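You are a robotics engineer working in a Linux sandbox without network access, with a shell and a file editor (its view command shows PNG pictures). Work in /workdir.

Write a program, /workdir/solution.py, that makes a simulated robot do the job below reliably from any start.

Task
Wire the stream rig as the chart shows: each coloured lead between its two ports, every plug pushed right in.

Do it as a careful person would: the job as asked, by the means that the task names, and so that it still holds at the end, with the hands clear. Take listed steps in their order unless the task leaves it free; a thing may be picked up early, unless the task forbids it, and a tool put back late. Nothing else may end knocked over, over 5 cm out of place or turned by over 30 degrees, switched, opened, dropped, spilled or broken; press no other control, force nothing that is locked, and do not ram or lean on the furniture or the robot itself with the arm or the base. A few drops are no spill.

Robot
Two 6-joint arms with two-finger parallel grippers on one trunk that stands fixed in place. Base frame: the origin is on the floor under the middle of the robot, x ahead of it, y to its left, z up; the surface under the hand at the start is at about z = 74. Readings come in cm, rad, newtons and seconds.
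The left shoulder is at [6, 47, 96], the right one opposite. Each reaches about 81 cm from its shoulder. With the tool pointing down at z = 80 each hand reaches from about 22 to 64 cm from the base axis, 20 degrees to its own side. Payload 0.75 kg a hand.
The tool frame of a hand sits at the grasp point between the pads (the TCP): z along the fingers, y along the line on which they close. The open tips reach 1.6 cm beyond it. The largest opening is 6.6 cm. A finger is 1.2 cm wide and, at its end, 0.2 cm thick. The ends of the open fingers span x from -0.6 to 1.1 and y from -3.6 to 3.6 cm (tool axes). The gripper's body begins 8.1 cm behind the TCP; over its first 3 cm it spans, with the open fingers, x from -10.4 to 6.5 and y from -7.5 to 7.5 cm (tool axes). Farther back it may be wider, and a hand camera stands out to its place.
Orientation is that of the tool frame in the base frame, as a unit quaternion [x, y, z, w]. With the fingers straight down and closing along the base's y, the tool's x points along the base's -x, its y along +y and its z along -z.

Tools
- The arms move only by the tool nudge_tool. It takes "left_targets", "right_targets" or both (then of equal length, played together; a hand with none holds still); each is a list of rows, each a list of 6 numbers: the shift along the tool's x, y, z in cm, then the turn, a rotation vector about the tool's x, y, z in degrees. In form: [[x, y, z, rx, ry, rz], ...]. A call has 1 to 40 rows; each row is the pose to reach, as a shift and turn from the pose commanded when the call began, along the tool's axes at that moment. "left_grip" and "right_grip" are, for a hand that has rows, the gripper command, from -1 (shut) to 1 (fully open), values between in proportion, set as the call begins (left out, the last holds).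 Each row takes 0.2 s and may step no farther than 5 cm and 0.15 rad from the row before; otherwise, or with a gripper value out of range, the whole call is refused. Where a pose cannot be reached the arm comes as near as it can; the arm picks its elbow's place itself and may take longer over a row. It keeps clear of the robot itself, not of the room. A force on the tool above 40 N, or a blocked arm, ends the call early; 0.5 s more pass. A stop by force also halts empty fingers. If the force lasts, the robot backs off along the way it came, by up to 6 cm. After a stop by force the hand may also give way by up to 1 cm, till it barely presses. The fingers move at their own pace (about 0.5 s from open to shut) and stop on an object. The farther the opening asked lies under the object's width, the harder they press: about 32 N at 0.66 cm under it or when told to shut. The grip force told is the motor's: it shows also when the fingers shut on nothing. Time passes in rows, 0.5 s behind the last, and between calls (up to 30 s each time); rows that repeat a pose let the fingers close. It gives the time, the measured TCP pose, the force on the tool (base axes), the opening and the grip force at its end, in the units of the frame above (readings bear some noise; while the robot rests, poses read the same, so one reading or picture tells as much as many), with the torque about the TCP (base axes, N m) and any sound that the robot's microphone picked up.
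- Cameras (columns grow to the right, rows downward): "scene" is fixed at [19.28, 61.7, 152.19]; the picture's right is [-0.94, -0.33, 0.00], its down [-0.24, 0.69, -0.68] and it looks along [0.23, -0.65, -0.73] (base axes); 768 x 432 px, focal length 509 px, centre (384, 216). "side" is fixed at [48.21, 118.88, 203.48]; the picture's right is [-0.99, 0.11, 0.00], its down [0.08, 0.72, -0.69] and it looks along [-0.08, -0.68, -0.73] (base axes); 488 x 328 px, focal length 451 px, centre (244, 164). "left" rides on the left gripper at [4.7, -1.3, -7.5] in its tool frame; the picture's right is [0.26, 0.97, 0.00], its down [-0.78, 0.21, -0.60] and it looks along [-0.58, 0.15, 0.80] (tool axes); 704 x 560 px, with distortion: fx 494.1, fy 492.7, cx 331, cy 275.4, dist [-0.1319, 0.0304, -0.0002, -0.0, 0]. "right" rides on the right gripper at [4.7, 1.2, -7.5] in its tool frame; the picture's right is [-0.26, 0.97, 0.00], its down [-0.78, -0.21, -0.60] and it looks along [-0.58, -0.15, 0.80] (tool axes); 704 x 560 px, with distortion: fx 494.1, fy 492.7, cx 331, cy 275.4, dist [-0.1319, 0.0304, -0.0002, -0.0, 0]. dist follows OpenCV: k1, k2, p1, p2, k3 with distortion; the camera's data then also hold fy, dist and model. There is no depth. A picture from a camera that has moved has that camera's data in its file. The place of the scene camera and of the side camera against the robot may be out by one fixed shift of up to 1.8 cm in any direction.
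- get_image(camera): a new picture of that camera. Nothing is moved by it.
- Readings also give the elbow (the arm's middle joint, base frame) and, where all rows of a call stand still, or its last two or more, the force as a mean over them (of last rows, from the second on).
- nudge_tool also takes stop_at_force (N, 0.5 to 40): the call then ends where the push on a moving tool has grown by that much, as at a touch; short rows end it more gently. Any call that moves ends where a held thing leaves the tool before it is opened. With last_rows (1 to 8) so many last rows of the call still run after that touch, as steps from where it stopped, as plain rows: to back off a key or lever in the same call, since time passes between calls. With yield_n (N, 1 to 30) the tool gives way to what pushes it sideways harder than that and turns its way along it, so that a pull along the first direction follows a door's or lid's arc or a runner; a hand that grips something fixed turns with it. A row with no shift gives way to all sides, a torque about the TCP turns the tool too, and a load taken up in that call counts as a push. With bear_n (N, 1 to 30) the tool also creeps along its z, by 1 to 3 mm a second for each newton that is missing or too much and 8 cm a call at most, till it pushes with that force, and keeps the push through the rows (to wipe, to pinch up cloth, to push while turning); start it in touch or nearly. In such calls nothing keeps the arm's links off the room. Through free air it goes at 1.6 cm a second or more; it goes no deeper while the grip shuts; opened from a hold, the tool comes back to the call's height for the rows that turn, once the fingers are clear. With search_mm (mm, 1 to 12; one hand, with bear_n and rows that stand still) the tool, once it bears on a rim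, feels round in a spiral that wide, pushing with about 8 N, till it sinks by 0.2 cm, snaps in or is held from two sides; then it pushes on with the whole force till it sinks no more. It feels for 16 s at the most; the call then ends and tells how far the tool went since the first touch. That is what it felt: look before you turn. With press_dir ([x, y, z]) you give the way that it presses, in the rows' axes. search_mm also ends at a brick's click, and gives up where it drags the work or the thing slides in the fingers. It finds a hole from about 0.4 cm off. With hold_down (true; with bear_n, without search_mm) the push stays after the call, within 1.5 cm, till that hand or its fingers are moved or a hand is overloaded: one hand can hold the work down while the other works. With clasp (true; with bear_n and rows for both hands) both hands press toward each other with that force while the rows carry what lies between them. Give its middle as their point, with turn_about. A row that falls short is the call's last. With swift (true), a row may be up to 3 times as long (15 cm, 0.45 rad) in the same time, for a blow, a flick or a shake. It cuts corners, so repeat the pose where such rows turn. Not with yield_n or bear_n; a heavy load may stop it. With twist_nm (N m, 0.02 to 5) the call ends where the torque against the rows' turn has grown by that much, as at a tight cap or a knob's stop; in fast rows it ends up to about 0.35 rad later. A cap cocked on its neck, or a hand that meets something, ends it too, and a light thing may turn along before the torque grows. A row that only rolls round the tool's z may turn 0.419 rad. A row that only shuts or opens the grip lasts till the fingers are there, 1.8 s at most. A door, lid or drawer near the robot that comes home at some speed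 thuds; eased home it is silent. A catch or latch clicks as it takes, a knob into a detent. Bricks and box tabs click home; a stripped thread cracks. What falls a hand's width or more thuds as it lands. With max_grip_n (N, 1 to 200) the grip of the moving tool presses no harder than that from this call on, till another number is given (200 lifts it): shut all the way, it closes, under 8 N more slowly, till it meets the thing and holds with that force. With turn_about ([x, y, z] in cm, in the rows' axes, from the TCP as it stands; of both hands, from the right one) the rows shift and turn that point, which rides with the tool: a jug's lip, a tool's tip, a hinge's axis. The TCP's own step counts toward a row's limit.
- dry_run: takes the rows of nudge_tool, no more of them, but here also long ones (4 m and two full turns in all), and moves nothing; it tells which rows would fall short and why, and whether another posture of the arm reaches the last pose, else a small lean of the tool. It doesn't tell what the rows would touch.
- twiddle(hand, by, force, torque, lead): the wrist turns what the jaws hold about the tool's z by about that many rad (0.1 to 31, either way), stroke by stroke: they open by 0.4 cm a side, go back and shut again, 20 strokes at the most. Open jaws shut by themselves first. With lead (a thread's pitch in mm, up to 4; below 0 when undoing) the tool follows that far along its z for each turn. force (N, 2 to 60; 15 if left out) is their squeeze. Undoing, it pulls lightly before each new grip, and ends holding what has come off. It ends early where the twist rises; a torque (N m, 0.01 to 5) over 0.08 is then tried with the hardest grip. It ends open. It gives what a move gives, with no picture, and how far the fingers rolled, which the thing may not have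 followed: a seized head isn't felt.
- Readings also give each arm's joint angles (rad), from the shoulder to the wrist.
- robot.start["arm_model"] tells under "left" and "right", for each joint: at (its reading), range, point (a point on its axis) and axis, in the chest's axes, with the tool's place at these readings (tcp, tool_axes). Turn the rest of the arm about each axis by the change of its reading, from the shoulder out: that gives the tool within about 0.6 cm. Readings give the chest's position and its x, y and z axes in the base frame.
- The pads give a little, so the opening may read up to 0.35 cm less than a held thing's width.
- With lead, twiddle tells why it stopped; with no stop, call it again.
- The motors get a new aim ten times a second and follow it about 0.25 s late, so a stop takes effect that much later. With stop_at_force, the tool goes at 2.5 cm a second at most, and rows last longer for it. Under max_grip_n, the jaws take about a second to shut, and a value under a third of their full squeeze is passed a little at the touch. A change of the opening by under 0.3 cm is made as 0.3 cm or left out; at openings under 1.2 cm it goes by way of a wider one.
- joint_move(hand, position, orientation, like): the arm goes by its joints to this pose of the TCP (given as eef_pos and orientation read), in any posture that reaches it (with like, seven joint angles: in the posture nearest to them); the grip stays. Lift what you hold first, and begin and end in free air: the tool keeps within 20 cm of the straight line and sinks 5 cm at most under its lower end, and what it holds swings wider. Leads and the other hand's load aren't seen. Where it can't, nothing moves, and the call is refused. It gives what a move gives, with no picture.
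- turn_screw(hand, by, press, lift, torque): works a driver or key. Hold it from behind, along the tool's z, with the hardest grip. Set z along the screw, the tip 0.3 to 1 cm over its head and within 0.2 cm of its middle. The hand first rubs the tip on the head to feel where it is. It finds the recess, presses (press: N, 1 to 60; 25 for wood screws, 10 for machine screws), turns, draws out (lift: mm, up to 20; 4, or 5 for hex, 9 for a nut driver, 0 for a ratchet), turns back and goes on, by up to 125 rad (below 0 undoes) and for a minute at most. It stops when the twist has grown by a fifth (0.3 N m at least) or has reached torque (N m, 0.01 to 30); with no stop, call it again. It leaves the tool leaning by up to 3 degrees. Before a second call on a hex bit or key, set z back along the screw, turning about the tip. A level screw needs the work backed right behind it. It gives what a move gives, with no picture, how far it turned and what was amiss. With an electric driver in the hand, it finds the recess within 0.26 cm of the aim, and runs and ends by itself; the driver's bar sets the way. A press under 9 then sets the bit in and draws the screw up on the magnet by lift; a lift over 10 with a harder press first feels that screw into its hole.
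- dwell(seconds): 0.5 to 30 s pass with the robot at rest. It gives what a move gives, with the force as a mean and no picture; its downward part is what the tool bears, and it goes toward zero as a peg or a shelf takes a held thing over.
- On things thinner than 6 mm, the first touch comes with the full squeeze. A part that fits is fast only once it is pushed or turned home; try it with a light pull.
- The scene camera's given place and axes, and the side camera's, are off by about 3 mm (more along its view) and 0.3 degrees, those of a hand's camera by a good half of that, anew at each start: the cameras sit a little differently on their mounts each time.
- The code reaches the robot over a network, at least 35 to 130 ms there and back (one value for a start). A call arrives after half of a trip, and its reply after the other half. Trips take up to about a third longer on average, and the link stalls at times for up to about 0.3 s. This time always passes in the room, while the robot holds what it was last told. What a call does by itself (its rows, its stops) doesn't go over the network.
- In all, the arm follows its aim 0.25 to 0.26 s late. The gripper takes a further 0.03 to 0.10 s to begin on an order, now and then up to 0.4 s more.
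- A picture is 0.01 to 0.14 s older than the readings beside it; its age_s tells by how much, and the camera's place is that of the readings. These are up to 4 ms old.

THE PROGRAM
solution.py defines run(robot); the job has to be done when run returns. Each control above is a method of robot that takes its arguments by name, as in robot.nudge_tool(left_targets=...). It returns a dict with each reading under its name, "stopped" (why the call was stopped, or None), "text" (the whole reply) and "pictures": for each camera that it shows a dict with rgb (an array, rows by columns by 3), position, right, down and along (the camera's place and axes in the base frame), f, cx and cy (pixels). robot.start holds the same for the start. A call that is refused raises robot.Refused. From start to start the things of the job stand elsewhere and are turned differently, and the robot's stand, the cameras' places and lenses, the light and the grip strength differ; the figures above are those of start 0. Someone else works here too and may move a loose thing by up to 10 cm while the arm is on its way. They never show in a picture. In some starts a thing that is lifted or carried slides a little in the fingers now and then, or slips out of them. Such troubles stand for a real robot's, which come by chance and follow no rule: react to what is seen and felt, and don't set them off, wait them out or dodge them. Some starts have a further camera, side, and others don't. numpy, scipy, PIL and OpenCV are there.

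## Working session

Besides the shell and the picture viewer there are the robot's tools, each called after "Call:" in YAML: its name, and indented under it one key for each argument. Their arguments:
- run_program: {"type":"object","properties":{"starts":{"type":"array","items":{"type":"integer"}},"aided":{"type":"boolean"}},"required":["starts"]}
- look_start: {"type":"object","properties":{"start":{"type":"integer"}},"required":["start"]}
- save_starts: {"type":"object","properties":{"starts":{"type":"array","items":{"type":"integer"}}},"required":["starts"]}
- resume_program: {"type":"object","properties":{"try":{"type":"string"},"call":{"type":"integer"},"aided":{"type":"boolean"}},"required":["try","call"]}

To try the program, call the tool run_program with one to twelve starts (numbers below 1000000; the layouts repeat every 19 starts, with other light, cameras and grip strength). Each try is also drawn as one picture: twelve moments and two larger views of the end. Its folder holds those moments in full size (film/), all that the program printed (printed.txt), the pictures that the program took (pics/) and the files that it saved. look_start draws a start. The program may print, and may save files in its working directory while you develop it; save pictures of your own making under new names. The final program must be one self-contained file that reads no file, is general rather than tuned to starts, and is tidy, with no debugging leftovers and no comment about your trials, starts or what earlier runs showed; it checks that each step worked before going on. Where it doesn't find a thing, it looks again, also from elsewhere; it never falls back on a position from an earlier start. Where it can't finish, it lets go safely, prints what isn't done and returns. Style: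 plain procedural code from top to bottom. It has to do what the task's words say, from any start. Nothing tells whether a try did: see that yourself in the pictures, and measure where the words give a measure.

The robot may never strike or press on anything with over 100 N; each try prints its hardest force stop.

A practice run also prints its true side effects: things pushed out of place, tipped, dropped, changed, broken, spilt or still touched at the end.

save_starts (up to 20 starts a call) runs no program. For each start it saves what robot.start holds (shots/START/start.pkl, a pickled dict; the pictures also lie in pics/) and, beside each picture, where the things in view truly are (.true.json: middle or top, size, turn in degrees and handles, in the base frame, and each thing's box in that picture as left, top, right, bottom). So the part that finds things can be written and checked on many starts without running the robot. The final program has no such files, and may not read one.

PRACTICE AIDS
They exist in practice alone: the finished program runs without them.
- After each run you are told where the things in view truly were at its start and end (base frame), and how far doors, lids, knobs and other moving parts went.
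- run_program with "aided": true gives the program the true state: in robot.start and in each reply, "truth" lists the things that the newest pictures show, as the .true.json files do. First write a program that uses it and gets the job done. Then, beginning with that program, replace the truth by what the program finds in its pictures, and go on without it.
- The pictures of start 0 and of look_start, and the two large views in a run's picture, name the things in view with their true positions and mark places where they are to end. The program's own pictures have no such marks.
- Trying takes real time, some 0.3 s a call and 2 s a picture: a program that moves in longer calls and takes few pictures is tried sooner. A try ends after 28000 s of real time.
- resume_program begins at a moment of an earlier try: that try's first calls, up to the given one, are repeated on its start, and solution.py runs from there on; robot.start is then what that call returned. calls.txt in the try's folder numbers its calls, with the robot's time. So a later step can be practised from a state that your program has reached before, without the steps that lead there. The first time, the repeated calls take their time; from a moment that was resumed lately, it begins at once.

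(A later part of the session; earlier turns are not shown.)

```bash
cd /workdir; ls; wc -l src/*; cat src/1_core.py src/2_arm.py
```

```text
build.sh
dev
old
pics
runs
shots
solution.py
src
start0
view
  288 src/1_core.py
  256 src/2_arm.py
  195 src/3_plug.py
   93 src/4_table.py
  133 src/5_plan.py
  519 src/6_job.py
   73 src/debug_tail.py
 1557 total
from collections import Counter
from types import SimpleNamespace

import cv2
import numpy as np
from PIL import Image, ImageDraw, ImageFont
from scipy.spatial.transform import Rotation

TABLE_Z, PORT_Z, TOP_Z, DEPTH, WALL_X = 74.0, 4.05, 7.05, 10.6, 11.0
PITCH, BOX_GAP, RIG_WIDTH = 4.4, 1.0, 75.4
BOXES = [("CONSOLE", 8.05, 9.4, (170, 170, 160), ("LAN", "VIDEO")),
         ("CAPTURE", 8.04, 9.4, (76, 78, 80), ("VIDEO", "USB")),
         ("ROUTER", 8.09, 9.4, (40, 62, 88), ("LAN 1", "LAN 2")),
         ("MINI PC", 9.01, 13.8, (42, 42, 42), ("LAN", "USB 1", "USB 2")),
         ("INTERFACE", 11.66, 13.8, (52, 78, 64), ("USB", "MIC", "PHONES")),
         ("PREAMP", 5.85, 6.8, (165, 148, 105), ("OUT",)),
         ("PHONES AMP", 5.78, 6.8, (78, 48, 34), ("IN",))]
LABEL_WIDTH = {"LAN": 2.84, "USB": 2.84, "MIC": 2.48, "OUT": 2.81, "IN": 1.4}
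LETTERS = {"A": (1.05, -.024, 1.0), "B": (1.05, -.009, .895), "C": (1.05, -.009, .954), "D": (1.05, .002, .886),
           "E": (.969, .004, .815), "F": (.888, .03, .773), "H": (1.05, -.03, .872), "I": (.404, -.015, .211),
           "L": (.888, .008, .746), "M": (1.211, -.016, 1.018), "N": (1.05, -.017, .872), "O": (1.131, -.026, 1.018),
           "P": (.969, .004, .846), "R": (1.05, .01, .898), "S": (.969, -.029, .893), "T": (.888, -.005, .869),
           "U": (1.05, -.019, .879), "V": (.969, -.009, .91), "1": (.808, -.114, .474), "2": (.808, -.046, .711),
           " ": (.404, 0, 0)}
HOLES = {"LAN": (1.29, 0.91), "VIDEO": (1.52, 0.56), "USB": (1.33, 0.56), "JACK": (0.73, 0.73)}
TEXELS = 40
LENS = np.array([[494.0, 0, 380], [0, 494, 310], [0, 0, 1]])
SIZE = (800, 620)
PIXEL_RAYS = np.dstack([*np.meshgrid((np.arange(SIZE[0]) - 380) / 494, (np.arange(SIZE[1]) - 310) / 494),
                        np.ones(SIZE[::-1])]).astype(np.float32)
FINGER = np.array([[-2.94, .73, -6], [-.26, 0, 1.52], [.76, 0, 1.52], [.71, .19, 1.63], [2.04, 3, -5], [-2.94, 5, -6]])
KNUCKLE = np.array([[2.07, 0, -5], [2.07, 6, -5], [-2.94, 6, -6], [-2.94, .73, -6]])


def turn(vector):
    return Rotation.from_rotvec(vector).as_matrix()


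def frame(rotation=np.eye(3), position=(0, 0, 0)):
    pose = np.eye(4)
    pose[:3, :3], pose[:3, 3] = rotation, position
    return pose


def apply(pose, points):
    return np.asarray(points) @ pose[:3, :3].T + pose[:3, 3]


def inverse(pose):
    return frame(pose[:3, :3].T, -pose[:3, :3].T @ pose[:3, 3])


def shifted(pose, step):
    return frame(turn(step[3:]) @ pose[:3, :3], pose[:3, 3] + step[:3])


def step_between(start, goal):
    return np.r_[goal[:3, 3] - start[:3, 3], Rotation.from_matrix(goal[:3, :3] @ start[:3, :3].T).as_rotvec()]


def project(camera, points):
    local = (np.asarray(points) - camera[:3, 3]) @ camera[:3, :3]
    return local[..., :2] / np.maximum(local[..., 2:], 0.05) * LENS[0, 0] + LENS[:2, 2]


MOUNT = {"left": frame(Rotation.from_euler("ZYX", [75.12, 0, -36.62], degrees=True).as_matrix(), [4.71, -1.25, -7.57]),
         "right": frame(Rotation.from_euler("ZYX", [104.85, 0, -36.62], degrees=True).as_matrix(), [4.71, 1.26, -7.46])}


def stamp(sheet, shape, y, height, width, tall, colour):
    """Paints a 0..1 shape, stretched to width x tall cm, on a sheet about the point (y, height)."""
    scale = np.array([width / shape.shape[1], tall / shape.shape[0]]) * TEXELS
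    centre = np.array([40 - y, height]) * TEXELS
    corner = np.floor(centre - scale * shape.shape[::-1] / 2).astype(int) - 2
    size = np.ceil(scale * shape.shape[::-1]).astype(int) + 5
    soft = cv2.GaussianBlur(np.pad(shape, 20), (0, 0), 0.4 / scale[0], sigmaY=0.4 / scale[1])
    offset = centre - corner - scale * (np.array(soft.shape[::-1]) - 1) / 2
    alpha = cv2.warpAffine(soft, np.c_[np.diag(scale), offset], tuple(size))[..., None]
    area = sheet[corner[1]:corner[1] + size[1], corner[0]:corner[0] + size[0]]
    area += alpha * (np.float32(colour) - area)


def write(sheet, word, y, height, width, colour):
    cap = width / sum(LETTERS[letter][0] for letter in word)
    edge, middles = y + width / 2, []
    for letter in word:
        advance, offset, ink = LETTERS[letter]
        if ink:
            canvas = Image.new("L", (300, 300))
            ImageDraw.Draw(canvas).text((20, 20), letter, fill=255, font=ImageFont.load_default(200), stroke_width=6)
            middles.append(edge - (advance / 2 + offset) * cap)
            stamp(sheet, np.float32(canvas.crop(canvas.getbbox())) / 255, middles[-1], height, ink * cap, 1.03 * cap, colour)
        edge -= advance * cap
    return middles


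def draw_rig():
    front = np.full((12 * TEXELS, 80 * TEXELS, 3), 28, np.float32)
    top = front.copy()
    slab = np.ones((200, 800), np.float32)
    disc = cv2.circle(np.zeros((201, 201), np.float32), (100, 100), 100, 1, -1)
    ports, marks, edge = [], [], RIG_WIDTH / 2
    stamp(front, slab, 0, 1.25, 79.0, 1.0, (50, 32, 22))
    for name, name_width, width, colour, labels in BOXES:
        y = edge - width / 2
        edge -= width + BOX_GAP
        ink = (25, 25, 22) if sum(colour) > 400 else (175, 175, 165)
        stamp(front, slab, y, 4.85, width, 6.2, colour)
        stamp(top, slab, y, 0.2 + DEPTH / 2, width, DEPTH + 0.2, colour)
        for k in range(5):
            stamp(top, slab, y, 0.3 + 7.01 + 0.648 * k, 0.73 * width, 0.24, (22, 22, 20))
        marks += [(8.3, y + side * 0.365 * width, TOP_Z, 1.0, 1.8) for side in (-1, 1)]
        marks += [(4.54, m, TOP_Z, 0.9, 1.0) for m in mirrored(top, name, y, 4.54, name_width, ink)]
        for k, label in enumerate(labels):
            at = y - (k - (len(labels) - 1) / 2) * PITCH
            kind = label.split()[0] if label.split()[0] in HOLES else "JACK"
            ports.append({"name": f"{name} {label}", "kind": kind, "y": at})
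            (wide, tall), shape = HOLES[kind], disc if kind == "JACK" else slab
            stamp(front, shape, at, 0.3 + PORT_Z, wide + 0.14, tall + 0.14, (125, 125, 120))
            stamp(front, shape, at, 0.3 + PORT_Z, wide, tall, (28, 28, 28))
            marks.append((0, at, PORT_Z, wide / 2 + 0.25, tall / 2 + 0.25))
            size = LABEL_WIDTH.get(label, 3.69)
            marks += [(0, m, PORT_Z + 2.067, 0.6, 0.68) for m in mirrored(front, label, at, PORT_Z + 2.067, size, ink)]
            marks += [(1.155, m, TOP_Z, 0.6, 0.7) for m in mirrored(top, label, at, 1.155, size, ink)]
    return front, top, ports, np.array(marks)


def mirrored(sheet, word, y, height, width, colour):
    return write(sheet[::-1], word, y, (len(sheet) - 1) / TEXELS - 0.3 - height, width, colour)


FRONT, TOP, PORTS, MARKS = draw_rig()


def plane_points(camera, axis, level, rays=PIXEL_RAYS):
    """Where the pixels' rays meet the plane on which a coordinate has the given level."""
    rays = rays @ np.float32(camera[:3, :3].T)
    reach = np.float32(level - camera[axis, 3]) / (rays[..., axis] + np.float32(1e-9))
    return np.float32(camera[:3, 3]) + rays * np.where(reach > 0, np.minimum(reach, 1e3), 1e3)[..., None]


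def render_rig(camera, rays=PIXEL_RAYS, blur=1.0):
    picture, seen = np.zeros(rays.shape, np.float32), np.zeros(rays.shape[:2], bool)
    distance = np.hypot(camera[0, 3], camera[2, 3] - TOP_Z) * 1.15
    for sheet, axis, level, span in ((TOP, 2, TOP_Z, DEPTH), (FRONT, 0, 0, TOP_Z)):
        facing = (camera[axis, 3] - level) * (1 if axis else -1) / distance
        if facing < 0.05:
            continue
        points = plane_points(camera, axis, level, rays)
        along, across = points[..., 2 - axis], points[..., 1]
        inside = (along > 0) & (along < span) & (abs(across) < RIG_WIDTH / 2)
        sigma = 0.7 * blur * TEXELS * distance / LENS[0, 0]
        soft = cv2.GaussianBlur(sheet, (0, 0), sigma, sigmaY=sigma / max(facing, 0.25))
        picture[inside] = cv2.remap(soft, (40 - across) * TEXELS, (along + 0.3) * TEXELS, cv2.INTER_LINEAR)[inside]
        seen |= inside
    return picture, seen


def finger_mask(hand, opening, margin):
    mask = np.zeros(SIZE[::-1], np.uint8)
    for side in (-1, 1):
        for part in (FINGER, KNUCKLE):
            outline = project(MOUNT[hand], (part + [0, opening / 2, 0]) * [1, side, 1])
            cv2.fillPoly(mask, [cv2.convexHull(np.int32(np.round(outline)))], 1)
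    return cv2.dilate(mask, cv2.getStructuringElement(cv2.MORPH_ELLIPSE, (2 * margin + 1,) * 2)) > 0


def develop(picture, hand, opening):
    lens = np.array([[picture["f"], 0, picture["cx"]], [0, picture["fy"], picture["cy"]], [0, 0, 1]])
    maps = cv2.initUndistortRectifyMap(lens, np.array(picture["dist"], float), None, LENS, SIZE, cv2.CV_32FC1)
    rgb = cv2.remap(np.float32(picture["rgb"]), *maps, cv2.INTER_CUBIC)
    inside = cv2.remap(np.ones(picture["rgb"].shape[:2], np.uint8), *maps, cv2.INTER_NEAREST)
    inside = cv2.erode(inside, np.ones((5, 5), np.uint8)) > 0
    axes = Rotation.from_matrix(np.c_[picture["right"], picture["down"], picture["along"]]).as_matrix()
    return {"rgb": rgb, "grey": cv2.GaussianBlur(rgb.mean(2), (0, 0), 0.7), "hand": hand, "opening": opening,
            "free": inside & ~finger_mask(hand, opening, 9), "clear": inside & ~finger_mask(hand, opening, 6), "read": frame(axes, picture["position"])}


def match_marks(view, camera, reach):
    drawn, seen = render_rig(camera)
    drawn, usable = drawn.mean(2), seen & view["free"]
    points, pixels = [], []
    for x, y, z, wide, tall in MARKS:
        up = np.array([1, 0, 0] if x else [0, 0, 1])
        corners = project(camera, [np.array([x, y + a * wide, z]) + b * tall * up for a, b in ((-1, -1), (1, -1), (1, 1), (-1, 1))])
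        low, high = np.int32(corners.min(0)), np.int32(corners.max(0)) + 2
        if (low < reach).any() or (high + reach > SIZE).any() or cv2.contourArea(np.float32(corners)) < 90:
            continue
        window = np.s_[low[1]:high[1], low[0]:high[0]]
        shape = cv2.fillPoly(np.zeros(usable[window].shape, np.uint8), [np.int32(np.round(corners - low))], 1)
        mask = shape * usable[window]
        if mask.sum() < 0.7 * shape.sum() or drawn[window][mask > 0].std() < 3:
            continue
        scores = cv2.matchTemplate(view["grey"][low[1] - reach:high[1] + reach, low[0] - reach:high[0] + reach],
                                   drawn[window], cv2.TM_CCOEFF_NORMED, mask=mask)
        scores = np.nan_to_num(scores, nan=0, posinf=0, neginf=0)
        row, column = np.unravel_index(scores.argmax(), scores.shape)
        if scores[row, column] < 0.72 or not (0 < row < 2 * reach and 0 < column < 2 * reach):
            continue
        fine = [(a - c) / (2 * (a - 2 * b + c) - 1e-9) for a, b, c in
                (scores[row, column - 1:column + 2], scores[row - 1:row + 2, column])]
        points.append((x, y, z))
        pixels.append(project(camera, (x, y, z)) + [column - reach, row - reach] + fine)
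    return np.reshape(points, (-1, 3)), np.reshape(pixels, (-1, 2))


def fit_camera(guess, spread, camera, points, pixels, tolerances):
    stiffness = np.linalg.inv(spread)
    for tolerance in tolerances:
        now = project(camera, points)
        slopes = np.stack([(project(shifted(camera, 1e-4 * e), points) - now).ravel() / 1e-4 for e in np.eye(6)], 1)
        misses = np.linalg.norm(pixels - now, axis=1)
        weights = np.repeat(1 / (1 + (misses / tolerance) ** 2) ** 2, 2) / 0.6 ** 2
        evidence = slopes.T @ (slopes * weights[:, None])
        pull = slopes.T @ (weights * (pixels - now).ravel()) - stiffness @ step_between(guess, camera)
        camera = shifted(camera, np.linalg.solve(evidence + stiffness, pull))
    return camera, evidence, np.linalg.norm(pixels - project(camera, points), axis=1)


def rough_camera(view, guess, reach):
    """Turns the camera so that the drawn rig, seen coarsely, lies on the pictured one."""
    small = cv2.resize(view["rgb"], None, fx=0.2, fy=0.2, interpolation=cv2.INTER_AREA)
    free = cv2.resize(np.float32(view["free"]), None, fx=0.2, fy=0.2, interpolation=cv2.INTER_AREA) > 0.99
    pad = reach // 5
    rays = np.dstack([*np.meshgrid((np.arange(-pad, 160 + pad) * 5 + 2 - 380) / 494, (np.arange(-pad, 124 + pad) * 5 + 2 - 310) / 494)])
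    rays = np.float32(np.dstack([rays, np.ones(rays.shape[:2])]))

    def features(rgb):
        log = np.log(np.maximum(rgb, 0) + 12)
        return [log.mean(2), 3 * (log[..., 0] - log[..., 2]), 5 * (log[..., 1] - log.mean(2))]

    def slide(a, b):
        return cv2.matchTemplate(np.float32(a), np.float32(b), cv2.TM_CCORR)
    drawn, seen = render_rig(guess, rays, 4)
    count = slide(seen, free) + 1e-3
    cross = first = second = 0
    for a, b in zip(features(drawn), features(small)):
        a, b = (a - a[seen].mean()) * seen, (b - b[free].mean()) * free
        sum_a, sum_b = slide(a, free), slide(seen, b)
        cross += slide(a, b) - sum_a * sum_b / count
        first += slide(a * a, free) - sum_a ** 2 / count
        second += slide(seen, b * b) - sum_b ** 2 / count
    scores = cross / np.sqrt(np.maximum(first * second, 1)) * np.minimum(count / (0.5 * count.max()), 1)
    row, column = np.unravel_index(scores.argmax(), scores.shape)
    shift = np.array([column - pad, row - pad]) * 5.0
    middle = np.mean(np.nonzero(seen[row:row + 124, column:column + 160] & free), 1)[::-1] * 5
    ray = np.r_[(middle + shift - LENS[:2, 2]) / 494, 1]
    points = plane_points(guess, 0, 1.0, np.float32(ray[None]))
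    depth = np.linalg.norm(points[0] - guess[:3, 3]) / np.linalg.norm(ray)
    return shifted(guess, np.r_[guess[:3, :3] @ np.r_[shift / 494 * depth, 0], 0, 0, 0]), scores.max()


def locate(view, guess, spread, camera=None, reaches=(14, 5)):
    camera = guess if camera is None else camera
    for reach in reaches:
        points, pixels = match_marks(view, camera, reach)
        if len(points) < 2:
            return camera, np.zeros((6, 6)), np.zeros(0)
        camera, evidence, misses = fit_camera(guess, spread, camera, points, pixels, np.geomspace(2 * reach, max(1.5, reach / 4), 8))
    return camera, evidence, misses


JOINTS = [0, 1, 3, 4, 5, 6]
DOWN = np.diag([-1.0, 1.0, -1.0])


def attitude(tilt, yaw=0.0):
    """The hand's orientation: fingers down, then swung forward by tilt and turned about the vertical by yaw."""
    return turn([0, 0, yaw]) @ turn([0, -tilt, 0]) @ DOWN


def load_arm(start, hand):
    model, chest = start["arm_model"][hand], frame(np.transpose(start["chest axes"]), start["chest position"])
    axes = np.array(model["axis"])[JOINTS] @ chest[:3, :3].T
    return {"at": np.array(model["at"])[JOINTS], "range": np.array(model["range"])[JOINTS],
            "points": apply(chest, np.array(model["point"])[JOINTS]), "axes": axes / np.linalg.norm(axes, axis=1)[:, None],
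            "tool": chest @ frame(Rotation.from_matrix(np.transpose(model["tool_axes"])).as_matrix(), model["tcp"])}


def forward(arm, angles):
    """The tool's pose at these joint angles, the joints' places, and the tool's motion for a turn of each joint."""
    pose, points, axes = np.eye(4), [], []
    for point, axis, rotation in zip(arm["points"], arm["axes"], turn(arm["axes"] * (angles - arm["at"])[:, None])):
        points.append(apply(pose, point))
        axes.append(pose[:3, :3] @ axis)
        pose = pose @ frame(rotation, point - rotation @ point)
    pose = pose @ arm["tool"]
    return pose, np.array(points), np.vstack([np.cross(axes, pose[:3, 3] - np.array(points)).T, np.transpose(axes)])
HANDS = ("left", "right")
SIDE = {"left": 1, "right": -1}
TRAVEL_Z = 9.5
HAND_BODY = np.array([[-10.6, 2.5, -8.1], [-10.6, 2.5, -14], [-3.5, 7.5, -8.1], [3.5, 7.5, -8.1], [6.5, 3, -8.1], [5, 3, -6.8]])
PRIOR = np.r_[8, 10, 0.05, 0.05, np.tile([0.03, 0.015, 0.015, 0.06, 0.05, 0.06] + [0.2] * 3 + [0.004] * 3, 2)]
JITTER = np.diag([0.04] * 3 + [0.0012] * 3) ** 2
PLAY = np.array([3.2, 12.5, 6.5, 2, 2.5, 2.5]) / 1000
STIFFNESS = np.array([80, 350, 300, 50, 120, 50]) * 100
RIG_GUESS = np.array([52.0, 0, TABLE_Z])


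class Amiss(Exception):
    """A step did not work."""


def part(hand):
    return slice(4, 16) if hand == "left" else slice(16, 28)


def rig_pose(job):
    return frame(turn([0, 0, job.errors[3]]), RIG_GUESS + job.errors[:3])


def angles_of(job, hand):
    angles = np.array(job.reading[f"{hand}_joint angles"])[JOINTS]
    finer = solve(job.arms[hand], read_pose(job, hand), angles)
    return angles if finer is None or abs(finer - angles).max() > 0.1 else finer


def read_pose(job, hand):
    return frame(Rotation.from_quat(job.reading[f"{hand}_orientation"]).as_matrix(), job.reading[f"{hand}_eef_pos"])


def tool_pose(job, hand):
    """Where the hand truly is, in the rig's frame."""
    return inverse(rig_pose(job)) @ forward(job.arms[hand], angles_of(job, hand) + job.errors[part(hand)][:6])[0]


def mount(job, hand):
    slip = job.errors[part(hand)][6:]
    return MOUNT[hand] @ frame(turn(slip[3:]), slip[:3])


def expected_camera(job, hand, angles, carried):
    """The camera's pose in the rig's frame and its slopes against the errors; carried is its read pose on the tool."""
    to_rig, own = inverse(rig_pose(job)), job.errors[part(hand)]
    tool, points, motion = forward(job.arms[hand], angles + own[:6])
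    camera = to_rig @ tool @ carried @ frame(turn(own[9:]), own[6:9])
    axes, slopes = to_rig[:3, :3] @ motion[3:], np.zeros((6, 28))
    slopes[:3, :3], slopes[:, 3] = -to_rig[:3, :3], [camera[1, 3], -camera[0, 3], 0, 0, 0, -1]
    swing = np.cross(axes.T, camera[:3, 3] - apply(to_rig, points)).T
    slopes[:, part(hand)] = np.c_[np.vstack([swing, axes]), np.kron(np.eye(2), camera[:3, :3])]
    return camera, slopes


def calibrate(job, rounds):
    for _ in range(rounds):
        stiffness, pull = np.diag(PRIOR ** -2.0), -job.errors / PRIOR ** 2
        for hand, angles, carried, camera, weight in job.sightings:
            expected, slopes = expected_camera(job, hand, angles, carried)
            miss = step_between(expected, camera)
            weight = weight / (1 + miss @ weight @ miss / 60) if len(job.sightings) > 8 else weight
            stiffness, pull = stiffness + slopes.T @ weight @ slopes, pull + slopes.T @ weight @ miss
        job.doubt = np.linalg.inv(stiffness)
        job.errors = job.errors + job.doubt @ pull


def study(job, hand, picture):
    """Finds where a hand's picture was taken from, and learns the arm's errors from it."""
    view, angles = develop(picture, hand, job.reading[f"{hand}_width"]), angles_of(job, hand)
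    carried = inverse(forward(job.arms[hand], angles)[0]) @ view["read"]
    guess, slopes = expected_camera(job, hand, angles, carried)
    spread = slopes @ job.doubt @ slopes.T + JITTER
    vague = np.sqrt(np.trace(spread[:3, :3])) / 20 + np.sqrt(np.trace(spread[3:, 3:]))
    if vague < 0.02:
        camera, evidence, misses = locate(view, guess, 4 * spread, reaches=(10, 4))
    else:
        twists = (0, -0.06, 0.06, -0.12, 0.12) if vague > 0.06 else (0,)
        reach = int(np.clip(vague * 900, 40, 240)) // 5 * 5
        rough = max((rough_camera(view, guess @ frame(turn([0, 0, twist])), reach) for twist in twists), key=lambda found: found[1])
        camera, evidence, misses = locate(view, guess, 4 * spread, rough[0], (20, 10, 4))
    view["marks"] = int((misses < 1).sum())
    view["sure"] = view["marks"] >= (3 if vague < 0.02 else 15) and view["marks"] > 0.6 * len(misses)
    view["camera"] = camera if view["sure"] else guess
    view["guess"] = guess
    if view["sure"]:
        job.sightings.append((hand, angles, carried, camera, evidence @ np.linalg.inv(np.eye(6) + JITTER @ evidence)))
        calibrate(job, 4 if vague > 0.02 else 1)
    return view


def look(job, hand):
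    return study(job, hand, job.robot.get_image(camera=hand)["pictures"][hand])


def solve(arm, goal, angles):
    """The joint angles that bring the tool to the goal (base frame), or None."""
    for _ in range(40):
        pose, _, motion = forward(arm, angles)
        miss = step_between(pose, goal)
        if np.abs(miss * [1, 1, 1, 20, 20, 20]).max() < 0.003:
            return angles
        change = np.linalg.solve(motion, miss)
        angles = np.clip(angles + change * min(1, 0.4 / np.abs(change).max()), *arm["range"].T)
    return None


def posture(job, hand, goal, seed=None):
    """The true joint angles at which the hand is at the goal (rig frame) and how far the arm is stretched; None out of reach."""
    arm, goal = job.arms[hand], rig_pose(job) @ goal
    wrist = apply(goal, [0, 0, -20]) - arm["points"][1]
    stretch = np.linalg.norm(wrist)
    if stretch > 60.3:
        return None, stretch
    if seed is None:
        swing = np.arctan2(abs(wrist[1]), wrist[0])
        seed = np.array([swing, 0.3, 1.8, 0, 1.0, swing])
        pose, _, motion = forward(arm, seed)
        seed[5] += motion[3:, 5] @ step_between(pose, goal)[3:]
    return solve(arm, goal, seed), stretch


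def hand_points(opening):
    shares = np.linspace(0, 1, 9)[:, None]
    finger = np.vstack([FINGER[a] + shares * (FINGER[b] - FINGER[a]) for a, b in ((1, 0), (1, 5), (2, 4))]) + [0, opening / 2, 0]
    half = np.vstack([finger, HAND_BODY])
    return np.vstack([half, half * [1, -1, 1]])


def clearance(goal, opening):
    """The least gap between the hand and the rig, the wall or (the fingers apart) the table."""
    points = apply(goal, hand_points(opening))
    to_boxes = np.max([-points[:, 0], points[:, 2] - TOP_Z, abs(points[:, 1]) - RIG_WIDTH / 2 - 2], 0)
    return min(to_boxes.min(), WALL_X - 0.5 - points[:, 0].max(), apply(goal, HAND_BODY)[:, 2].min() - 0.8)


def strain(job, hand, goal, opening, margin=0.25):
    """A cost for holding this pose: infinite if it can't be held, high near the arm's limits."""
    if clearance(goal, opening) < margin:
        return np.inf
    angles, stretch = posture(job, hand, goal)
    if angles is None or stretch > 59.9 or angles[4] < 0.22 or abs(angles[3]) > 2.2 or abs(angles[5]) > 2.85:
        return np.inf
    return max(0, stretch - 56) ** 2 / 4 + 12 * max(0, 0.55 - angles[4])


def nudge(job, hand, rows, opening=None, **options):
    if opening is not None:
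        options[f"{hand}_grip"] = float(np.clip(opening / 3.3 - 1, -1, 1))
    try:
        job.reading = job.robot.nudge_tool(**{f"{hand}_targets": rows}, **options)
    except job.robot.Refused as refusal:
        raise Amiss(str(refusal))
    if job.reading["stopped"]:
        job.lag[hand] = np.zeros(6)
    return job.reading["stopped"]


def grip(job, hand, opening):
    nudge(job, hand, [[0.0] * 6], opening)
    return job.reading[f"{hand}_width"]


def drive(job, hand, aim, pace, opening=None):
    """Moves the joints' command to these angles, along a straight line of the tool."""
    arm = job.arms[hand]
    move = inverse(forward(arm, angles_of(job, hand) + job.lag[hand])[0]) @ forward(arm, aim)[0]
    shift, spin = move[:3, 3], Rotation.from_matrix(move[:3, :3]).as_rotvec()
    count = int(min(40, max(1, np.ceil(np.linalg.norm(shift) / pace), np.ceil(np.linalg.norm(spin) / 0.12))))
    return nudge(job, hand, [(np.r_[shift, np.degrees(spin)] * k / count).tolist() for k in range(1, count + 1)], opening)


def angles_for(job, hand, goal):
    """The joint readings at which the hand is at the goal, on the way from where it is."""
    offsets, start = job.errors[part(hand)][:6], tool_pose(job, hand)
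    angles, way = angles_of(job, hand) + offsets, step_between(start, goal)
    for share in np.linspace(0, 1, 2 + int(np.abs(way / [12, 12, 12, 0.4, 0.4, 0.4]).max()))[1:]:
        angles, _ = posture(job, hand, shifted(start, share * way), angles)
        if angles is None:
            raise Amiss(f"the {hand} hand can't reach {goal[:3, 3].round(1)}")
    return angles - offsets


def go(job, hand, goal, pace=3.0, opening=None):
    """One straight move to the goal, with each joint aimed beyond it by the lag that its friction causes."""
    angles = angles_for(job, hand, goal)
    change = angles - angles_of(job, hand)
    lag = np.where(abs(change) > 0.2 * PLAY, np.sign(change) * PLAY, np.clip(job.lag[hand], -PLAY, PLAY))
    stop = drive(job, hand, angles + lag, pace, opening)
    if stop:
        raise Amiss(stop)
    job.lag[hand] = lag


def press(job, hand, goal, point, force, lag):
    """Aims the soft joints so that, with the hand at the goal, this point of the tool pushes straight at the rig."""
    angles = angles_for(job, hand, goal)
    tool, _, motion = forward(job.arms[hand], angles)
    push = rig_pose(job)[:3, 0] * force
    aim = angles + lag + motion.T @ np.r_[push, np.cross(tool[:3, :3] @ point, push)] / STIFFNESS
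    if not drive(job, hand, aim, 0.35):
        job.lag[hand] = aim - angles_of(job, hand)


def creep(job, hand, goal, lag, senses, gain):
    """A short step in which each joint keeps its sense; gives the lag anew, as the joints that moved have shown it."""
    before = angles_of(job, hand)
    press(job, hand, goal, np.zeros(3), 0, lag)
    return lag + gain * ((angles_of(job, hand) - before) * senses > 0.0008) * (job.lag[hand] - lag)


def settle(job, hand, goal, tolerance=0.15, tries=4, pace=3.0, opening=None):
    """Moves to the goal and corrects till the hand is within the tolerance; gives the distance that is left."""
    for _ in range(tries):
        go(job, hand, goal, pace, opening)
        left, opening = np.linalg.norm(tool_pose(job, hand)[:3, 3] - goal[:3, 3]), None
        if left < tolerance:
            break
    return left


def raised(pose, height):
    return frame(pose[:3, :3], [*pose[:2, 3], max(pose[2, 3], height)])


def swing(job, hand, goal, pace=3.0, opening=None):
    """A move through free air; a wide turn goes by way of the posture that lies halfway."""
    here, there = tool_pose(job, hand), posture(job, hand, goal)[0]
    if there is not None:
        now = angles_of(job, hand) + job.errors[part(hand)][:6]
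        if abs(there - now).max() > 1.8:
            halfway = inverse(rig_pose(job)) @ forward(job.arms[hand], (now + there) / 2)[0]
            go(job, hand, frame(halfway[:3, :3], (here + goal)[:3, 3] / 2 + [-2, 0, 2]), pace, opening)
    go(job, hand, goal, pace, opening)


def travel(job, hand, goal, opening=None):
    """Takes the empty hand over the leads to the goal."""
    here = tool_pose(job, hand)
    if here[2, 3] < TRAVEL_Z - 1.5:
        go(job, hand, raised(here, TRAVEL_Z))
    if goal[2, 3] < TRAVEL_Z - 1.5:
        swing(job, hand, raised(goal, TRAVEL_Z), 4.0, opening)
    swing(job, hand, goal, 4.0, opening)


def park(job, hand):
    """Takes the hand up out of the other's way, to where its camera looks straight down on its half of the table."""
    side = SIDE[hand]
    goal = frame(np.diag([-side, side, -1.0]), [-11.3, 19.5 * side, 46]) @ inverse(MOUNT[hand])
    if np.linalg.norm(tool_pose(job, hand)[:3, 3] - goal[:3, 3]) > 4:
        travel(job, hand, goal, 6.6)


def take_turn(job, hand):
    park(job, HANDS[hand == "left"])
```

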